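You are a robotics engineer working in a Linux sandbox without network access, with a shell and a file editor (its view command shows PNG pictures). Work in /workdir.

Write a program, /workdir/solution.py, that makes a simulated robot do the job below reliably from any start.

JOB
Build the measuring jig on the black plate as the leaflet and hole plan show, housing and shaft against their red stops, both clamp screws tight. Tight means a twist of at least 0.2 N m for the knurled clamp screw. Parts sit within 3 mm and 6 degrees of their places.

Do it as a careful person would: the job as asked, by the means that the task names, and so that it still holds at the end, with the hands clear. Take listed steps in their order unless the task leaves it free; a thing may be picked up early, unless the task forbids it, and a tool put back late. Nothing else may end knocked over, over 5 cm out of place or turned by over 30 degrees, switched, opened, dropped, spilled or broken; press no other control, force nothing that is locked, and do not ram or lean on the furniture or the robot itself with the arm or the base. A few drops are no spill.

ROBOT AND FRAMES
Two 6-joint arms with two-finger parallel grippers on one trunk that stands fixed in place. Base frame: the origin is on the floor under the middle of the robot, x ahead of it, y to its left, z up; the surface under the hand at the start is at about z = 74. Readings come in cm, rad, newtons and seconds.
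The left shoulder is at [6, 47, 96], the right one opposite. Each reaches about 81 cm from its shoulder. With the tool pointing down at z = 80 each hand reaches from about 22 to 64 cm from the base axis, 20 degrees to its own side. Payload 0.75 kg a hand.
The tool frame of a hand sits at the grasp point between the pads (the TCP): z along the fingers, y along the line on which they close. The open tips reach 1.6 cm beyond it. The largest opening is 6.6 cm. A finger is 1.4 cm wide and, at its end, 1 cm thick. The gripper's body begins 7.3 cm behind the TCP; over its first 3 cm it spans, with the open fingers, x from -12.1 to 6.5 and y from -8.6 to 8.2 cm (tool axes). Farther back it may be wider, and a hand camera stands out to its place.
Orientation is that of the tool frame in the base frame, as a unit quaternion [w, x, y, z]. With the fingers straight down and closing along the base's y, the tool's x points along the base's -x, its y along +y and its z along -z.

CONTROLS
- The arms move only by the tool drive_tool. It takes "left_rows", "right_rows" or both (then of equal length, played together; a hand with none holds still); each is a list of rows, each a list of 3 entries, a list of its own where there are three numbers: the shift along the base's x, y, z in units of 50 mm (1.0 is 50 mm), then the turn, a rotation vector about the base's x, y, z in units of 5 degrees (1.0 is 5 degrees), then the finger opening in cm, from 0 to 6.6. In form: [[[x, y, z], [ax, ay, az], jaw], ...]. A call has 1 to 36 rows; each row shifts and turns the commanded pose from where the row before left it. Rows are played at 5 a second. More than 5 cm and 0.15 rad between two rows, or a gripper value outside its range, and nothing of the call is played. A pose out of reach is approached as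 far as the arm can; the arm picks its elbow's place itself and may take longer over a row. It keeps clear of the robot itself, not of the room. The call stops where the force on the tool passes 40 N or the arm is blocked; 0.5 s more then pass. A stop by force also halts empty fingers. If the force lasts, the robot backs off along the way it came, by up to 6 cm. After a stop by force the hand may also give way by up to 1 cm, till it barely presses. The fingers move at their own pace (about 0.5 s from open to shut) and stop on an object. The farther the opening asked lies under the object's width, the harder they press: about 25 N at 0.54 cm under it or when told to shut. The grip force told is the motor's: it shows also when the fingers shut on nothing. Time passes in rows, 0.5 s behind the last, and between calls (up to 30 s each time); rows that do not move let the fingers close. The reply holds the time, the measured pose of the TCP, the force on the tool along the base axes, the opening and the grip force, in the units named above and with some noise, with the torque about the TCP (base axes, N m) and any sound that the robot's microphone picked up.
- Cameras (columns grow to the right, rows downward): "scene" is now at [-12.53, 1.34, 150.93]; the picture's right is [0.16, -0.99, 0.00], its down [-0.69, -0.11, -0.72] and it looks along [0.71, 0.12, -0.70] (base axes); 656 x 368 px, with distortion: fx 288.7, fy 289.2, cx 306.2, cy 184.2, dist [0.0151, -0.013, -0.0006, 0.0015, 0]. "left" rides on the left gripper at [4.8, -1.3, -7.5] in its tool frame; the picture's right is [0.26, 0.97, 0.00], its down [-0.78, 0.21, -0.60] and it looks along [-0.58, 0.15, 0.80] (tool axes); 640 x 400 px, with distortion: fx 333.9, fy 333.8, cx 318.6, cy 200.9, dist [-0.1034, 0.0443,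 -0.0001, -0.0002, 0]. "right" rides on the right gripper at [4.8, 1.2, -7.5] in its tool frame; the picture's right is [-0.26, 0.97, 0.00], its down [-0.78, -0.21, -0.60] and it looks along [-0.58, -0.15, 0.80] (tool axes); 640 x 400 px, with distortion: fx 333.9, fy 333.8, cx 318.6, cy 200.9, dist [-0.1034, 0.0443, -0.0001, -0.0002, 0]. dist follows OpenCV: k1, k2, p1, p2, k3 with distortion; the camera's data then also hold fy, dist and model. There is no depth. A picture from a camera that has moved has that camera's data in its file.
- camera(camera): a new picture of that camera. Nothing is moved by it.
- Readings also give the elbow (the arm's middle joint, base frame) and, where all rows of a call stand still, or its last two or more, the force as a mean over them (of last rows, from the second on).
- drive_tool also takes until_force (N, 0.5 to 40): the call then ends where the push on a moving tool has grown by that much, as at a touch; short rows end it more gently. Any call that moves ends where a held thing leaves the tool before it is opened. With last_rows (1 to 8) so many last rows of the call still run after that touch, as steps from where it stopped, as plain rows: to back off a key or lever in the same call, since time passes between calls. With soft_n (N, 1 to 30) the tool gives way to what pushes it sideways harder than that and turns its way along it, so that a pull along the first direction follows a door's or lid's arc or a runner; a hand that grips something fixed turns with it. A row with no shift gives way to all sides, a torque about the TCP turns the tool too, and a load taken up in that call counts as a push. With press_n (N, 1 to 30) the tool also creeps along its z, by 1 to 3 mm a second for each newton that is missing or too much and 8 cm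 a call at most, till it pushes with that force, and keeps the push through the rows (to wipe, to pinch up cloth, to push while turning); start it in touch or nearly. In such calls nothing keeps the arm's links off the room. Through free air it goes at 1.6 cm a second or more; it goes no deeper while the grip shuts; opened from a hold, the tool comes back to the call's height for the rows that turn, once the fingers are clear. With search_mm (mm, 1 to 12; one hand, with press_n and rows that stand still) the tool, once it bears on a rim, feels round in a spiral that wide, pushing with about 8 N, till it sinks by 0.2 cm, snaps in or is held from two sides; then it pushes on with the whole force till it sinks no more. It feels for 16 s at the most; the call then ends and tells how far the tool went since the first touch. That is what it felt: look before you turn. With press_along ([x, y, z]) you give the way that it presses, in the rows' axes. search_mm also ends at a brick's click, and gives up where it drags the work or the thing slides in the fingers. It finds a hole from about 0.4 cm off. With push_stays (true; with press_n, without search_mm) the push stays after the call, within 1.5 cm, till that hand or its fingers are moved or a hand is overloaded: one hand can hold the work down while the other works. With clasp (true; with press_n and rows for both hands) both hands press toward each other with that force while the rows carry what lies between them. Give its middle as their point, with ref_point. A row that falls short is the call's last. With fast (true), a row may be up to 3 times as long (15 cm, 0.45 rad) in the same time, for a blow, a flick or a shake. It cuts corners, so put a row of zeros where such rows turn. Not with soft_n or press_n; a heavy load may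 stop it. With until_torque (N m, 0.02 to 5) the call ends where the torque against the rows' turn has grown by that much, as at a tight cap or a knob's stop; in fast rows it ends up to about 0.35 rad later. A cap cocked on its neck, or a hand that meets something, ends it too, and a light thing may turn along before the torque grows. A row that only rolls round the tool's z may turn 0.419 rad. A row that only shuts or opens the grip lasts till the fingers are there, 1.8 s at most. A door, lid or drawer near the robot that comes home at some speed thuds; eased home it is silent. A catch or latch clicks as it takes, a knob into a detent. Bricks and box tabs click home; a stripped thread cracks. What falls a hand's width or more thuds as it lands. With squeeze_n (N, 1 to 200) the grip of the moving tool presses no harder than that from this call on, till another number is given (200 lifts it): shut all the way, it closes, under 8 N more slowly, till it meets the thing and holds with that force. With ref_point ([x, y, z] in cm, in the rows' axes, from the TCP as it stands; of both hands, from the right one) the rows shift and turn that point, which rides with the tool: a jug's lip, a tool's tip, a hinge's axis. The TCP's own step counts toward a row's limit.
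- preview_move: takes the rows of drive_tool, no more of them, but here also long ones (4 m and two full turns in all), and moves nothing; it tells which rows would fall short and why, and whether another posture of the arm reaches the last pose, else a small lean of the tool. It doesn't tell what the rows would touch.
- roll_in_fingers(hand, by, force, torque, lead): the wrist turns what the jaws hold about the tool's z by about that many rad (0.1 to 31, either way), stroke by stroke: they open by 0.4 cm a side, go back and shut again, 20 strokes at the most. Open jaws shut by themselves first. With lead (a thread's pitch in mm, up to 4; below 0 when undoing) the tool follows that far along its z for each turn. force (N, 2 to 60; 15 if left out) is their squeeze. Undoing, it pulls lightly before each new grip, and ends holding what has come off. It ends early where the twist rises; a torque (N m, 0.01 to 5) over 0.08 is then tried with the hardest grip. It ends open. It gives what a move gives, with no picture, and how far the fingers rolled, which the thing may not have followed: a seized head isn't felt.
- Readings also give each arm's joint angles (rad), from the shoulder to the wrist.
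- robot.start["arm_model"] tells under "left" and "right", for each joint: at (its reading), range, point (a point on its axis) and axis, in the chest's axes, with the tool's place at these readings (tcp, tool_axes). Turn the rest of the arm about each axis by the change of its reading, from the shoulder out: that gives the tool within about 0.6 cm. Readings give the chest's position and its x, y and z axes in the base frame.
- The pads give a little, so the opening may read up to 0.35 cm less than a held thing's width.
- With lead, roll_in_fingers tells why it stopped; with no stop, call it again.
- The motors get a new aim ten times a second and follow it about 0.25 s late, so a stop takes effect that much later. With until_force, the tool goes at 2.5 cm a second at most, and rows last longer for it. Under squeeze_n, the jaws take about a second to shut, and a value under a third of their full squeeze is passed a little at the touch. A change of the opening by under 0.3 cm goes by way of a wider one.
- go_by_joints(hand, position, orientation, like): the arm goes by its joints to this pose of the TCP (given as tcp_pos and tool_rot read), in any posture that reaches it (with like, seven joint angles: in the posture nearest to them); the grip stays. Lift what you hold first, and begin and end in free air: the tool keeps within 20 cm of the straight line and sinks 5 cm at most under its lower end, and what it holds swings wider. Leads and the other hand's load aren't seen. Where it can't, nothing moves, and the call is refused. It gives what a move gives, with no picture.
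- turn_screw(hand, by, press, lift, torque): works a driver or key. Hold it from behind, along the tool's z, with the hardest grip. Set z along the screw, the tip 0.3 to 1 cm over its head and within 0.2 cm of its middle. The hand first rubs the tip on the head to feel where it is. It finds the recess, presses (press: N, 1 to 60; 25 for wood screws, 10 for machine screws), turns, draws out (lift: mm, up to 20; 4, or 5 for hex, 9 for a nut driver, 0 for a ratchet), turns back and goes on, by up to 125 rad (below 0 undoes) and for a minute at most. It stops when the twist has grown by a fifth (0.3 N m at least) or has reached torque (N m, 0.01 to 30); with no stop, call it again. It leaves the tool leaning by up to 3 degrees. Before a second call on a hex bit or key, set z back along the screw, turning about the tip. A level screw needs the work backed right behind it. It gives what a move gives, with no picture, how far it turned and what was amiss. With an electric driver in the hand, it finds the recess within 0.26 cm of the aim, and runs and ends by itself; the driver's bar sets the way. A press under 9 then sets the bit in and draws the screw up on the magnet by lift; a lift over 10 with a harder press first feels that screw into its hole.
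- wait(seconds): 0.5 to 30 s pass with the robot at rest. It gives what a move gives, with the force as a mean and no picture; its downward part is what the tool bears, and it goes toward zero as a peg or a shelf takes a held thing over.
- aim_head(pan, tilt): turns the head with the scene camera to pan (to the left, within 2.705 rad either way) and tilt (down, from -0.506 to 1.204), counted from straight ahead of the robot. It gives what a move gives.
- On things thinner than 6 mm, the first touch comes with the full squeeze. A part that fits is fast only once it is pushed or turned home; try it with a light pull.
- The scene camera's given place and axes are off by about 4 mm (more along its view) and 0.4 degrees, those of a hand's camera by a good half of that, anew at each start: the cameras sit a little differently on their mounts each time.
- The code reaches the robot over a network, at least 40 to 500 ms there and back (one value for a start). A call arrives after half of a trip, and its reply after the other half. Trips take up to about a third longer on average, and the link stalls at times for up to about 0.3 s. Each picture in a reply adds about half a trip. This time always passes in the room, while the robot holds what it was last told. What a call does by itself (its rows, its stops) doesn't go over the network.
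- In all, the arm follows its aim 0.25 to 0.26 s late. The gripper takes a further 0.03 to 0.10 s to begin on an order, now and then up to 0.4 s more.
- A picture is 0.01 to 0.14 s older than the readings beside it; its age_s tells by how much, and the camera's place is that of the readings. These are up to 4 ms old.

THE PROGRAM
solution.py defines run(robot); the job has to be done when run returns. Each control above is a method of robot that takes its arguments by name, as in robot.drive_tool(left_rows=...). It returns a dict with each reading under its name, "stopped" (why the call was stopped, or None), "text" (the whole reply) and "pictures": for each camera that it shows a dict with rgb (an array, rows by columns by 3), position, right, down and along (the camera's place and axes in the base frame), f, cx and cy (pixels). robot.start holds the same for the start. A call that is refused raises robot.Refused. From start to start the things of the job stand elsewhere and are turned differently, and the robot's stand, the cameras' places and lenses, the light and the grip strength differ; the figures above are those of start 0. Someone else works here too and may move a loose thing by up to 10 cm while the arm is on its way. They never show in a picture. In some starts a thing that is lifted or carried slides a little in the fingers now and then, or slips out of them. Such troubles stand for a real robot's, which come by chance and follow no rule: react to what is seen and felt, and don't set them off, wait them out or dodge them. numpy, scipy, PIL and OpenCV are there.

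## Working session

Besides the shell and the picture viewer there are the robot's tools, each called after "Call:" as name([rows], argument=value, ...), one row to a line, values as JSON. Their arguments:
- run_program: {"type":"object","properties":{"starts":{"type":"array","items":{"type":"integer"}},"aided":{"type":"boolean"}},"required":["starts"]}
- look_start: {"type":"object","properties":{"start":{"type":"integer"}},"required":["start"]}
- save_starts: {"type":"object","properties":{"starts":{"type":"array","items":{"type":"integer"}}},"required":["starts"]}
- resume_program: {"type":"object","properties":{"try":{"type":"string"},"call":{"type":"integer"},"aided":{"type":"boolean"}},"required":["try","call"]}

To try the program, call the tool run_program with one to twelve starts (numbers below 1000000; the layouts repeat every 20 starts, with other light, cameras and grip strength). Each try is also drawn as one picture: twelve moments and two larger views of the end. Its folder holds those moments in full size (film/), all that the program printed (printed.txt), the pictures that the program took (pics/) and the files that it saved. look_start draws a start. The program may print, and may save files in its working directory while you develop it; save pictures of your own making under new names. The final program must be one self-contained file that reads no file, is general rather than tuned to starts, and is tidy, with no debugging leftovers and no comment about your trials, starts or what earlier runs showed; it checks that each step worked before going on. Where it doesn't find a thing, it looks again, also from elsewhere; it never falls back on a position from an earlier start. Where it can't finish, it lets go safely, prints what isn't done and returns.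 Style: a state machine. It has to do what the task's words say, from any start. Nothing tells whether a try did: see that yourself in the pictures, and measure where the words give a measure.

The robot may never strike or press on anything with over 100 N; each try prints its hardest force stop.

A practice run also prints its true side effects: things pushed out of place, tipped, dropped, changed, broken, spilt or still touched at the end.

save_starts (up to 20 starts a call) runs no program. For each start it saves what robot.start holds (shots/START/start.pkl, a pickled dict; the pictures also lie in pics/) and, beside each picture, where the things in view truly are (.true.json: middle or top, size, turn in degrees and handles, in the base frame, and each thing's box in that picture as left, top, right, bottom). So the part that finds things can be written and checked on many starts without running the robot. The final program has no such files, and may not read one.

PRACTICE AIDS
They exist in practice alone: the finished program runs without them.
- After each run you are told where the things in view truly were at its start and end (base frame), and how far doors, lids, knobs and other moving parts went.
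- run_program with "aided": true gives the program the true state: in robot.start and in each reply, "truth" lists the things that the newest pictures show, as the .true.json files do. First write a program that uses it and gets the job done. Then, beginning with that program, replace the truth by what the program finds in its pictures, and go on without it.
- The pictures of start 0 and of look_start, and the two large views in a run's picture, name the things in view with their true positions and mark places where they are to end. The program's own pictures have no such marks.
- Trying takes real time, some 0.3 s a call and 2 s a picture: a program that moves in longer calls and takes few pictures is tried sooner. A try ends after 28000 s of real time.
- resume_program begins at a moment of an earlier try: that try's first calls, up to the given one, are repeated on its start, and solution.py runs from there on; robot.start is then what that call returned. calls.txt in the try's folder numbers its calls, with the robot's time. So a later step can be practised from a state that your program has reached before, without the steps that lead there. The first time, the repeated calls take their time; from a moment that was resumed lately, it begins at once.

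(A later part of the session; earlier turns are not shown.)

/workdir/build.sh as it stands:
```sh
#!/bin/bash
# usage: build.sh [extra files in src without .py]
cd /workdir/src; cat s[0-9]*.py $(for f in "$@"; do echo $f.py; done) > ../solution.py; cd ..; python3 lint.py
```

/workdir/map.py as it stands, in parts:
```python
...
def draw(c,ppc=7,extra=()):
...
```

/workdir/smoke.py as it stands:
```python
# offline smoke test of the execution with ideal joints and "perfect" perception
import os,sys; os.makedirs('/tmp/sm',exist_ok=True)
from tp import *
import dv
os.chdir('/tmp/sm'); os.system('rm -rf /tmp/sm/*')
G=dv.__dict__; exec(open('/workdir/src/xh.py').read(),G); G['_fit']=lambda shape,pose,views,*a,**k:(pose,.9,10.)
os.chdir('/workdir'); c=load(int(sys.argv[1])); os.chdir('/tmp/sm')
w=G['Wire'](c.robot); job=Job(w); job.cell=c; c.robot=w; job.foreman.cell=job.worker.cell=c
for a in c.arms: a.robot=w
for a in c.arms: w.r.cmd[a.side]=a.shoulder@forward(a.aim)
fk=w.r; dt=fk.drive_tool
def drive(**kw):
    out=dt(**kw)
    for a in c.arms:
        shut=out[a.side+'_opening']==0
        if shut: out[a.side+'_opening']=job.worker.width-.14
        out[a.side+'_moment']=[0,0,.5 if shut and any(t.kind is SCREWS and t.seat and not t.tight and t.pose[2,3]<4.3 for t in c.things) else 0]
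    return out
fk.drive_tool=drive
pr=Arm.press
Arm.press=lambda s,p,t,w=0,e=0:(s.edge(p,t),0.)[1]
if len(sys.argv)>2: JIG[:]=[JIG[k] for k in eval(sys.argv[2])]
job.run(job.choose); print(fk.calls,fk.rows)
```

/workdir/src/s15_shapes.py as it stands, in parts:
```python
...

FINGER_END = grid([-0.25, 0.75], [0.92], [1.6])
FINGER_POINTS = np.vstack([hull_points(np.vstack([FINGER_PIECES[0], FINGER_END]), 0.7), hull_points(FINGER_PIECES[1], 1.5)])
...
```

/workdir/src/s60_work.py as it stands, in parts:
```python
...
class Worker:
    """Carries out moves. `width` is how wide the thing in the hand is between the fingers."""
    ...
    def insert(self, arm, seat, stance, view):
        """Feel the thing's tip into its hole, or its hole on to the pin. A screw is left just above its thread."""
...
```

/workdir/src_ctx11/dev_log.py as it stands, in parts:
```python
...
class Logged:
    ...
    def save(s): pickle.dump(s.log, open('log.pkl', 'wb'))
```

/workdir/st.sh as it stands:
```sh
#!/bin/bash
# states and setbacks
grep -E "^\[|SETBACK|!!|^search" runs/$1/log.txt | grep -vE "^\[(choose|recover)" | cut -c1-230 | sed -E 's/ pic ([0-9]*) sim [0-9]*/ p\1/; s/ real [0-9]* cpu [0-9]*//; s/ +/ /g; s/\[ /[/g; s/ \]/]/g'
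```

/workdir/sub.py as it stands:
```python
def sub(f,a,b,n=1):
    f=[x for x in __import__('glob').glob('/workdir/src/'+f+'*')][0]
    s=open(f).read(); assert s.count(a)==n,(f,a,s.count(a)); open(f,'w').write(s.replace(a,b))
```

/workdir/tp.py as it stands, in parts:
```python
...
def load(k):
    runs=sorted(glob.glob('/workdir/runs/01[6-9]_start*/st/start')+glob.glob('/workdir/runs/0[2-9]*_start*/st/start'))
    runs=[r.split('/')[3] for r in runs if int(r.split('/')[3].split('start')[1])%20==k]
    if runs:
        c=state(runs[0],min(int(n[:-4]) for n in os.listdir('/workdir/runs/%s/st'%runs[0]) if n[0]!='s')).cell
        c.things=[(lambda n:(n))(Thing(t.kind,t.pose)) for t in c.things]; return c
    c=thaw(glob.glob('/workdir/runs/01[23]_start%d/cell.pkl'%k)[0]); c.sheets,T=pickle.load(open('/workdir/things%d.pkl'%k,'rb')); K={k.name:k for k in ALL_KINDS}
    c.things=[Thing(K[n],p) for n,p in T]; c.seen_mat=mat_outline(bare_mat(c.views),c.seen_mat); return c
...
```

```bash
cd /workdir && sed -i 's/^G\[.LOG.\]=lambda \*a,\*\*k:None/&\nCell.failures=[]/' tp.py && export OPENBLAS_NUM_THREADS=1; (timeout 500 python3 -u tp.py 0,1,2,3,5,6,7,8 > /tmp/tp1.txt 2>&1 &) ; timeout 500 python3 -u tp.py 10,11,12,13,14,15,16,17,18,9,4 > /tmp/tp2.txt 2>&1; cat /tmp/tp1.txt /tmp/tp2.txt
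```

```text
== 0 [46  5]
 vee>E7 l 6.1 11d 11d; housi>ests r 3.7 40d 39d; strap> mat r 7.9  0d  0c; screw>D4 r 7.0 29c 56d;
  moves 20 cpu 18
== 1 [46  5]
 early SWEEP strap [13.2  2.9 -1.5] l  30c [-4.6  5.4] 2.0; early HAUL [12.5 -2.5 -0.5] w3.3 vee> mat l 2.2 35c 35c; vee>E8 l 9.6 34d 56c; housi>ests l 3.6 39c 40c; screw>D4 r 3.9 24c 56d;
  moves 21 cpu 19
== 2 [56 -5]
 early SWEEP strap [ 16.5 -42.1  -1.5] r  35c [-5.5  0.9] 1.6; early HAUL [11.  18.3 -1.3] w3.6 vee> mat l 4.4 43c 43c; rest>C4 l 5.2 24c 45d; stop>A3 l 4.5 45d 45d; stop>E2 l 9.5 22c 23c; stop>A5 r 3.8 39d 39d; stop>E3 l 7.6 22c 23c; vee>E3 l 9.7 22d 23d; vee> mat l 12.6  0c  0c; vee>D9 r 6.2 45c 45d; strap>B6 r 5.1 39d 39d; screw> mat r 10.9 27c 31c;
  moves 25 cpu 24
== 3 [41  0]
 early SWEEP strap [19.8 -3.5 -1.6] r  35c [1.7 2. ] inf; early SWEEP strap [20.1 -2.4 -1.6] r  40c [0.  2.6] inf; early SWEEP strap [19.6 -1.  -1.6] r  40c [-0.2  2.6] inf; early SWEEP strap [19.1  0.8 -1.6] l  40c [ 2.1 -1.5] inf; early SWEEP strap [20.5 -0.5 -1.6] r  45c [-1.2  2.3] inf; early SWEEP strap [19.5  1.2 -1.6] l  45c [ 2.1 -1.6] inf; early SWEEP strap [20.8 -0.2 -1.6] r  45c [-1.1  2.4] inf; early SWEEP strap [20.   1.6 -1.6] r  45c [-1.9  1.7] inf; early SWEEP strap [19.1  3.1 -1.6] l  45c [2.5 0.7] inf; rest>C4 l 5.2 45c 45d; stop>A9 l 4.1 40d 39d; vee>E6 l 5.8 11c 11c; vee>D9 l 3.6 34c 34c; strap>B6 r 4.8  6c  0c; SWEEP strap [21.   3.7 -1.6] l  45c [-3.1 -2.6] inf; NO ROUTE strap D4 [array([18.4,  1.4, -1.6])] screw>B6 r 5.7 28c 56d; screw> mat r 9.8 13d 13d; screw>D4 r 4.2 25c 56d;
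  moves 30 cpu 94
== 5 [41 10]
 rest> mat l 9.7  1d  0c; rest>C4 l 4.2 45c 45d; heel> mat l 10.8 12d 11d; heel>E4 l 4.4 45c 45d; strap> mat r 7.3  2c  0c; screw> mat r 11.4 26c 20c; screw> mat l 16.5 45c 45c;
  moves 23 cpu 23
== 6 [51  0]
 early SWEEP strap [13.9 -7.  -1.5] r  45c [ 0.4 -7.1] 3.1; early strap> mat r 13.3 33d 34d; stop>E5 l 6.4 22c 23c; heel>B7 l 3.5 40c 40c; ball> mat l 13.3 25d 23d; ball>E1 l 3.9 45c 45d; vee>E6 l 7.0 22c 23c; vee>E6 l 6.8 22c 23c; strap>D4 r 6.1 23d 23d; screw> mat r 8.2  2d  2d;
  moves 25 cpu 24
== 7 [46  5]
== 10 [56  0]
 early HAUL [-13.8 -12.5  -1.6] w2.7 strap> mat r 5.1  1c  7d; early HAUL [ 14.6 -28.3  -1.1] w2.7 screw> mat r 6.5 28d 14d; early HAUL [-3.6 20.  -1.1] w2.1 ball> mat l 2.0  3d  4d; stop>A5 l 5.0 39d 39d; stop>E5 l 7.6 22c 23c; ball>E1 l 3.8 45c 45d; vee>E5 l 10.0 33d 34d; vee>E6 l 10.3 40c 40c; housi>ests r 5.8 45c 45c; strap>B6 r 6.5 45c 45c; strap>D4 r 8.1 40d 39d; screw>D4 r 3.7 25c 56d;
  moves 24 cpu 15
== 11 [41 20]
 strap>D4 l 4.0  5d  0c; screw>B6 r 6.1 28c 56d; screw>D4 l 6.1 27c 56d;
  moves 18 cpu 16
== 12 [46  5]
 early SWEEP strap [ 18.5 -26.   -1.6] r  20d [ 1.  -2.4] 2.5; rest> mat l 11.9 22d 23d; rest>C4 l 4.3 45c 45d; vee>E7 l 8.6 35d 34d; vee>D9 l 6.3 23d 56c; strap>B6 r 3.7 23d 23d; strap> mat r 6.9  1d  0c; screw>D4 r 4.9 24d 56c;
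  moves 22 cpu 27
== 13 [41 10]
 early SWEEP strap [ 18.2 -17.2  -1.6] r  30c [ 2.5 -0.5] inf; early HAUL [ 19.6 -17.9  -1.6] w2.4 strap> mat r 7.6 31c 31c; housi>ests l 4.0 40c 40c; strap>B6 r 4.0 23d 23d; strap> mat r 7.3  4c  0c; screw> mat r 10.1 18c  9c; screw> mat l 12.4 32c 35c;
  moves 23 cpu 23
== 14 [46  5]
 early SWEEP strap [12.3 -3.8 -1.6] r  40c [0.5 2.6] inf; early HAUL [12.3 -1.9 -1.6] w2.4 strap> mat l 7.5 31c 29c; early HAUL [ 16.6 -31.3  -1.1] w1.2 screw> mat r 4.5 29d 29d; stop>A9 l 3.6 39d 39d; vee>E6 l 6.5 12c 11c; vee>D9 l 3.6 33c 34c; housi>ests r 3.5 39d 39d; strap> mat r 6.6  2d  0c; screw>B6 r 3.6 25c 56d; screw>D4 r 6.2 28c 56d;
  moves 23 cpu 21
== 15 [46  5]
 stop>A9 l 3.8 40d 39d; vee>E6 l 6.0 11c 11c; strap> mat r 9.3  1d  0c; strap> mat r 9.7  2d  0c; screw>B6 r 3.9 25c 56d; screw> mat r 11.2 26d 20d;
  moves 22 cpu 16
== 16 [36  5]
 strap>D4 r 9.0  6c  6c; screw>B6 r 4.1 24c 56d; screw>D4 l 4.7 24c 56d;
  moves 18 cpu 16
== 17 [41 10]
 strap> mat r 13.0 39d 39d; screw>D4 r 4.2 42d 40c;
  moves 19 cpu 14
== 18 [46  5]
 rest>B5 l 6.3 29d 56c; rest> mat l 10.2 10c 11c; rest>C4 l 4.0 45c 45d; stop>A9 l 3.6 39d 39d; vee>E6 l 6.3 11c 11c; vee>D9 l 3.5 30d 45c; housi>ests r 3.5 40d 39d; strap> mat r 7.0  6c  0c; screw>B6 r 3.7 23c 56d; screw> mat r 10.6 27d 20d;
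  moves 22 cpu 18
== 9 [46  5]
 stop>A9 l 3.6 39d 39d; vee>E7 l 6.4 11c 11c; vee>D9 l 3.6 33c 34c; strap> mat r 9.1 23d 23d; screw> mat r 12.2 25c 20c;
  moves 21 cpu 18
== 4 [41 10]
 early strap> mat l 12.2 22c 23c; housi>ests l 4.2 33c 34c; strap> mat r 6.6  1d  0c; screw>D4 r 6.7 28c 56d;
  moves 20 cpu 17
```

```bash
cd /workdir && sleep 30; tail -5 /tmp/tp1.txt | cut -c1-900; cat map.py | head -30; export OPENBLAS_NUM_THREADS=1; cat > /tmp/m3.py <<'E'
import sys; sys.path.insert(0,'/workdir')
from tp import *
from map import draw
save([draw(load(int(k))) for k in sys.argv[1:]],1)
E
python3 /tmp/m3.py 3; ./st.sh 018_start23 | head -20
```

```text
 rest>C4 l 5.8 34d 56c; ball>E1 l 3.5 34c 34c; vee>E8 l 7.3 23d 23d; vee> mat l 12.4 11c 11c; vee>D9 r 5.3 45c 45d; housi>ests r 4.1 40c 40c; strap> mat r 12.1 34c 34c; NO ROUTE clamp screw D4 []
  moves 21 cpu 18
== 8 [46  5]
 early HAUL [17.1  8.4 -1.5] w2.1 strap> mat l 7.8 31d 31d; vee>E7 l 5.9 11c 11c; strap>B6 r 6.1 11c 13c; screw>B6 r 5.6 27c 56d; screw> mat r 11.2 32c 31c;
  moves 21 cpu 18
from tp import *
COL={'blue':(60,90,255),'red':(255,60,60),'green':(40,200,60),'yellow':(230,200,40),'grey':(170,170,170)}
def draw(c,ppc=7,extra=()):
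    W,H=int(120*ppc),int(75*ppc); im=np.full((H,W,3),255,np.uint8)
    P=lambda p:np.c_[(60-p[:,1])*ppc,(40-p[:,0])*ppc].astype(np.int32)
    def body(shape,pose,col):
        cv2.fillConvexPoly(im,cv2.convexHull(P(apply(pose,shape.corners))),col); cv2.polylines(im,[cv2.convexHull(P(apply(pose,shape.corners)))],True,(0,0,0))
    cv2.polylines(im,[P(np.asarray(c.seen_mat))],True,(0,150,0))
    for s in c.sheets: body(SHEET,s,(235,235,200))
    body(PLATE,UPRIGHT,(60,60,60))
    for t in sorted(c.things,key=lambda t:t.kind.loose): body(t.shape,t.pose,COL[t.kind.colour] if t.kind.loose else (220,220,220))
    for s,p,col in extra: body(s,p,col)
    for a in c.arms:
        p=P(place(a.base@a.shoulder)[None])[0]
        for r in (55,60,65): cv2.circle(im,tuple(int(v) for v in p),int(r*ppc),(200,150,200))
    return im
if __name__=='__main__':
    save([draw(load(int(k))) for k in sys.argv[1].split(',')],2)
[prepare] call 0 p0 
[survey] call 52 p11 
search 0 20 [] []
[sweep] call 97 p22 strap [19.86 -3.48 -1.6] [0.76 2.49 0.]
[search] call 106 p22 
search 0 2 [] []
[sweep] call 115 p24 strap [20.27 -1.67 -1.57] [-1.36 2.22 0.]
[search] call 125 p24 
search 0 2 [] []
[fetch] call 134 p26 rest post [2.5 17.82 -0.44] > B3 left cost 0.4 lean 1d w1.8
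[put] call 151 p29 lean 0c
[fetch] call 171 p31 rest post [20.63 23.01 -0.4] > B5 left cost 1.1 lean 22d w1.8
[put] call 186 p34 lean 23d
[fetch] call 214 p36 rest post [-0.09 19.3 -1.18] > C4 left cost 4.6 lean 45c w1.8
[put] call 228 p39 lean 45d
[fetch] call 244 p41 stop pin [-2.58 24.59 1.66] > A3 left cost 0.2 lean 11d w1.2
[put] call 261 p44 lean 11d
[fetch] call 279 p46 stop pin [3.03 35.5 1.61] > A5 left cost 0.8 lean 23c w1.2
[put] call 293 p49 lean 23c
[fetch] call 315 p51 stop pin [-8.26 30.05 1.64] > A9 left cost 4.1 lean 40d w1.2
```

View /workdir/v.png

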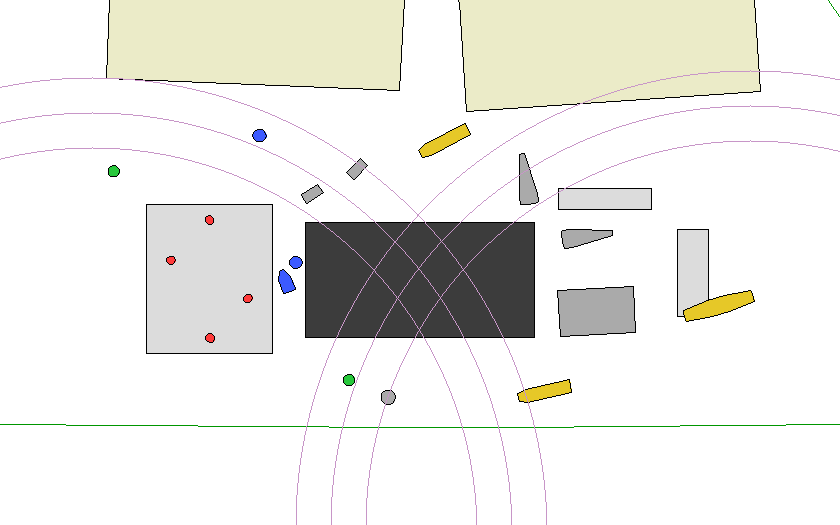

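```bash
cd /workdir && sed -i 's/FINGER_END = grid(\[-0.25, 0.75\], \[0.92\], \[1.6\])/FINGER_END = grid([-0.25, 0.75], [0.92], [1.15])/' src/s15_shapes.py && export OPENBLAS_NUM_THREADS=1; (timeout 500 python3 -u tp.py 3,2,1,13 > /tmp/tp1.txt 2>&1 &) ; timeout 500 python3 -u tp.py 10,14,8,12,6 > /tmp/tp2.txt 2>&1; sleep 20; cat /tmp/tp1.txt /tmp/tp2.txt
```

```text
== 3 [41  0]
 early SWEEP strap [19.8 -3.5 -1.6] r  35c [1.7 2. ] inf; early SWEEP strap [20.1 -2.4 -1.6] r  40c [-1.   2.4] inf; early SWEEP strap [19.  -0.8 -1.6] l  40c [ 2.  -1.7] inf; early SWEEP strap [20.6 -2.  -1.6] r  45c [-1.9  3.6] inf; early HAUL [18.4  0.5 -1.6] w1.8 strap> mat l 7.6 32c 32c; rest>C4 l 4.3 45c 45d; stop>A9 l 4.1 40d 39d; vee>E6 l 5.8 11c 11c; vee>D9 l 3.6 34c 34c; strap>D4 r 5.7  6c  0c; screw>B6 r 5.7 28c 56d; screw> mat r 10.0  2d  2d; screw>D4 r 4.5 25c 56d;
  moves 25 cpu 34
== 2 [56 -5]
 early SWEEP strap [ 16.5 -42.1  -1.5] r  35c [-5.5 -1.2] 1.5; early HAUL [11.  18.3 -1.3] w3.3 vee> mat l 4.4 43c 42c; rest>C4 l 5.2 24c 45d; stop>A3 l 4.5 45d 45d; stop>E2 l 9.5 22c 23c; stop>A5 r 3.8 39d 39d; stop>E3 l 7.6 22c 23c; vee>E3 l 9.1 22d 23d; vee> mat l 12.6  0c  0c; vee>D9 r 6.2 45c 45d; strap>B6 r 5.2 39c 40c; screw> mat r 10.9 27c 31c;
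  moves 25 cpu 21
== 1 [46  5]
 early SWEEP strap [13.2  2.9 -1.5] l  30c [-3.6  4.3] 2.4; early HAUL [12.5 -2.5 -0.5] w3.3 vee> mat l 2.6 40c 40c; vee>E8 l 9.6 34d 56c; housi>ests l 3.6 39c 40c; strap>D4 l 4.1 23c 23c; screw>D4 r 3.9 24c 56d;
  moves 21 cpu 18
== 13 [41 10]
 early SWEEP strap [ 18.2 -17.2  -1.6] r  30c [2.2 1.4] inf; early SWEEP strap [ 19.5 -16.4  -1.6] r  30c [-3.9 -1.1] inf; early HAUL [ 17.8 -17.5  -1.6] w1.8 strap> mat r 7.9 26d 26d; housi>ests l 4.0 40c 40c; strap>B6 r 6.2 23d 23d; strap> mat r 7.0  0c  0c; screw> mat r 10.1 18c  9c; screw> mat l 12.4 32c 35c;
  moves 24 cpu 28
== 10 [56  0]
 early HAUL [-13.8 -12.5  -1.6] w2.7 strap> mat r 5.1  1c  7d; early HAUL [ 14.6 -28.3  -1.1] w3.0 screw> mat r 5.9 25d 12d; early HAUL [-3.6 20.  -1.1] w2.1 ball> mat l 2.0  3d  4d; stop>A5 l 5.1 45d 45d; stop>E5 l 7.6 22c 23c; ball>E1 l 3.8 45c 45d; vee>E5 l 10.0 33d 34d; vee>E6 l 10.3 40c 40c; housi>ests r 5.8 45c 45c; strap>B6 r 6.5 45c 45c; strap>D4 r 8.1 40d 39d;
  moves 24 cpu 15
== 14 [46  5]
 early SWEEP strap [12.3 -3.8 -1.6] r  40c [0.5 2.6] inf; early SWEEP strap [12.3 -1.9 -1.6] l  40c [1.2 2.3] 4.9; early HAUL [ 16.6 -31.3  -1.1] w2.4 screw> mat r 5.8 19c  5c; stop>A9 l 3.6 39d 39d; vee>E6 l 6.5 12c 11c; vee>D9 l 3.6 33c 34c; housi>ests r 3.5 39d 39d; strap>B6 r 4.7 23c 23c; strap> mat l 11.5 23c 23c; screw>D4 r 3.8 36d 45c;
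  moves 23 cpu 23
== 8 [46  5]
 early HAUL [17.1  8.4 -1.5] w2.4 strap> mat l 7.1 32c 32c; vee>E7 l 5.9 11c 11c; strap>B6 l 3.5 23d 23d; screw>B6 r 5.6 27c 56d; screw> mat r 11.2 32c 31c;
  moves 21 cpu 17
== 12 [46  5]
 early HAUL [ 18.5 -26.   -1.6] w2.4 strap> mat r 6.2 15d 15d; rest> mat l 11.9 22d 23d; rest>C4 l 4.3 45c 45d; vee>E7 l 8.6 35d 34d; vee>D9 l 6.0 23d 56c; strap> mat r 6.9  1d  0c; screw>D4 r 4.9 24d 56c;
  moves 22 cpu 17
== 6 [51  0]
 early SWEEP strap [13.9 -7.  -1.5] r  45c [ 0.4 -7.1] 3.1; early strap> mat r 13.3 33d 34d; stop>E5 l 6.4 22c 23c; heel>B7 l 3.5 40c 40c; ball>E1 l 5.1 43c 45d; vee>E6 l 7.0 22c 23c; vee>E6 l 6.8 22c 23c; strap>D4 r 6.1 23d 23d; screw> mat r 8.2  2d  2d;
  moves 24 cpu 22
```

```bash
cd /workdir && ./build.sh xh xs && export OPENBLAS_NUM_THREADS=1; (timeout 400 python3 -u ts.py 5 45 > /tmp/ts1.txt 2>&1 &); /usr/bin/time -v timeout 300 python3 smoke.py 9 2>&1 | grep -vE '^\s+(Page|Swaps|File|Socket|Signals|Average|Volun|Invol|Major|Minor)' | tail -20; grep -c . /tmp/sm/log.txt; grep -E "SETBACK|Trace" /tmp/sm/log.txt | head
```

```text
bash: line 106: /usr/bin/time: No such file or directory
1020
```

```bash
cd /workdir && export OPENBLAS_NUM_THREADS=1; echo "import resource; print('peak MB',resource.getrusage(0).ru_maxrss//1024)" >> smoke.py; timeout 300 python3 smoke.py 9 2>&1 | tail -20; grep -c . /tmp/sm/log.txt; grep -E "SETBACK|Trace" /tmp/sm/log.txt | head; sleep 200; grep -c OK /tmp/ts1.txt; grep FAIL /tmp/ts1.txt | cut -c1-300
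```

```text
Setback: maximum recursion depth exceeded
Setback: maximum recursion depth exceeded
Setback: maximum recursion depth exceeded
Setback: maximum recursion depth exceeded
Setback: maximum recursion depth exceeded
Setback: maximum recursion depth exceeded
Setback: maximum recursion depth exceeded
Setback: maximum recursion depth exceeded
Setback: maximum recursion depth exceeded
Setback: maximum recursion depth exceeded
Setback: maximum recursion depth exceeded
Setback: maximum recursion depth exceeded
Not done: the screw at D4 is not tight; the screw at B6 is not tight
771 4813
peak MB 147
1222
SETBACK maximum recursion depth exceeded
SETBACK maximum recursion depth exceeded
SETBACK maximum recursion depth exceeded
SETBACK maximum recursion depth exceeded
SETBACK maximum recursion depth exceeded
SETBACK maximum recursion depth exceeded
SETBACK maximum recursion depth exceeded
SETBACK maximum recursion depth exceeded
SETBACK maximum recursion depth exceeded
SETBACK maximum recursion depth exceeded
44
12 L11 strap [-18.  -16.   -1.1] up 0.0: FAIL 1
```

```bash
cd /workdir && python3 - <<'E'
from sub import sub
sub('xh','_stroke=Worker.stroke\n',"_stroke=globals().get('_stroke',Worker.stroke)\n")
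sub('xh','_tighten=Worker.tighten\n',"_tighten=globals().get('_tighten',Worker.tighten)\n")
E
sed -i "s/^os.chdir('\/workdir'); c=load/G['PROBE']=True\n&/" smoke.py; sed -i "s/out\[a.side+'_moment'\]=/out[a.side+'_grip_force']=0; &/" smoke.py; ./build.sh xh xs; export OPENBLAS_NUM_THREADS=1; timeout 300 python3 smoke.py 9 2>&1 | tail; grep -E "SETBACK|Trace|probe" /tmp/sm/log.txt | head -12
```

```text
The jig is built.
887 5366
peak MB 147
   probe dry 1 T 0.10 trig 0 twist -0.00 turned -45 grip 0.0 open 3.80 yaw ?
   probe dry 1 T 0.20 trig 0 twist -0.00 turned -45 grip 0.0 open 3.80 yaw ?
   probe dry 0 T 0.20 trig 0 twist -0.00 turned -45 grip 0.0 open 2.46 yaw ?
   probe dry 0 T 0.27 trig 0 twist -0.00 turned -45 grip 0.0 open 2.46 yaw ?
   probe dry 0 T 0.34 trig 0 twist -0.00 turned -45 grip 0.0 open 2.46 yaw ?
   probe dry 1 T 0.10 trig 0 twist -0.00 turned -45 grip 0.0 open 3.80 yaw ?
   probe dry 1 T 0.20 trig 0 twist -0.00 turned -45 grip 0.0 open 3.80 yaw ?
   probe dry 0 T 0.20 trig 0 twist -0.00 turned -45 grip 0.0 open 2.46 yaw ?
   probe dry 0 T 0.27 trig 0 twist -0.00 turned -45 grip 0.0 open 2.46 yaw ?
   probe dry 0 T 0.34 trig 0 twist -0.00 turned -45 grip 0.0 open 2.46 yaw ?
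```

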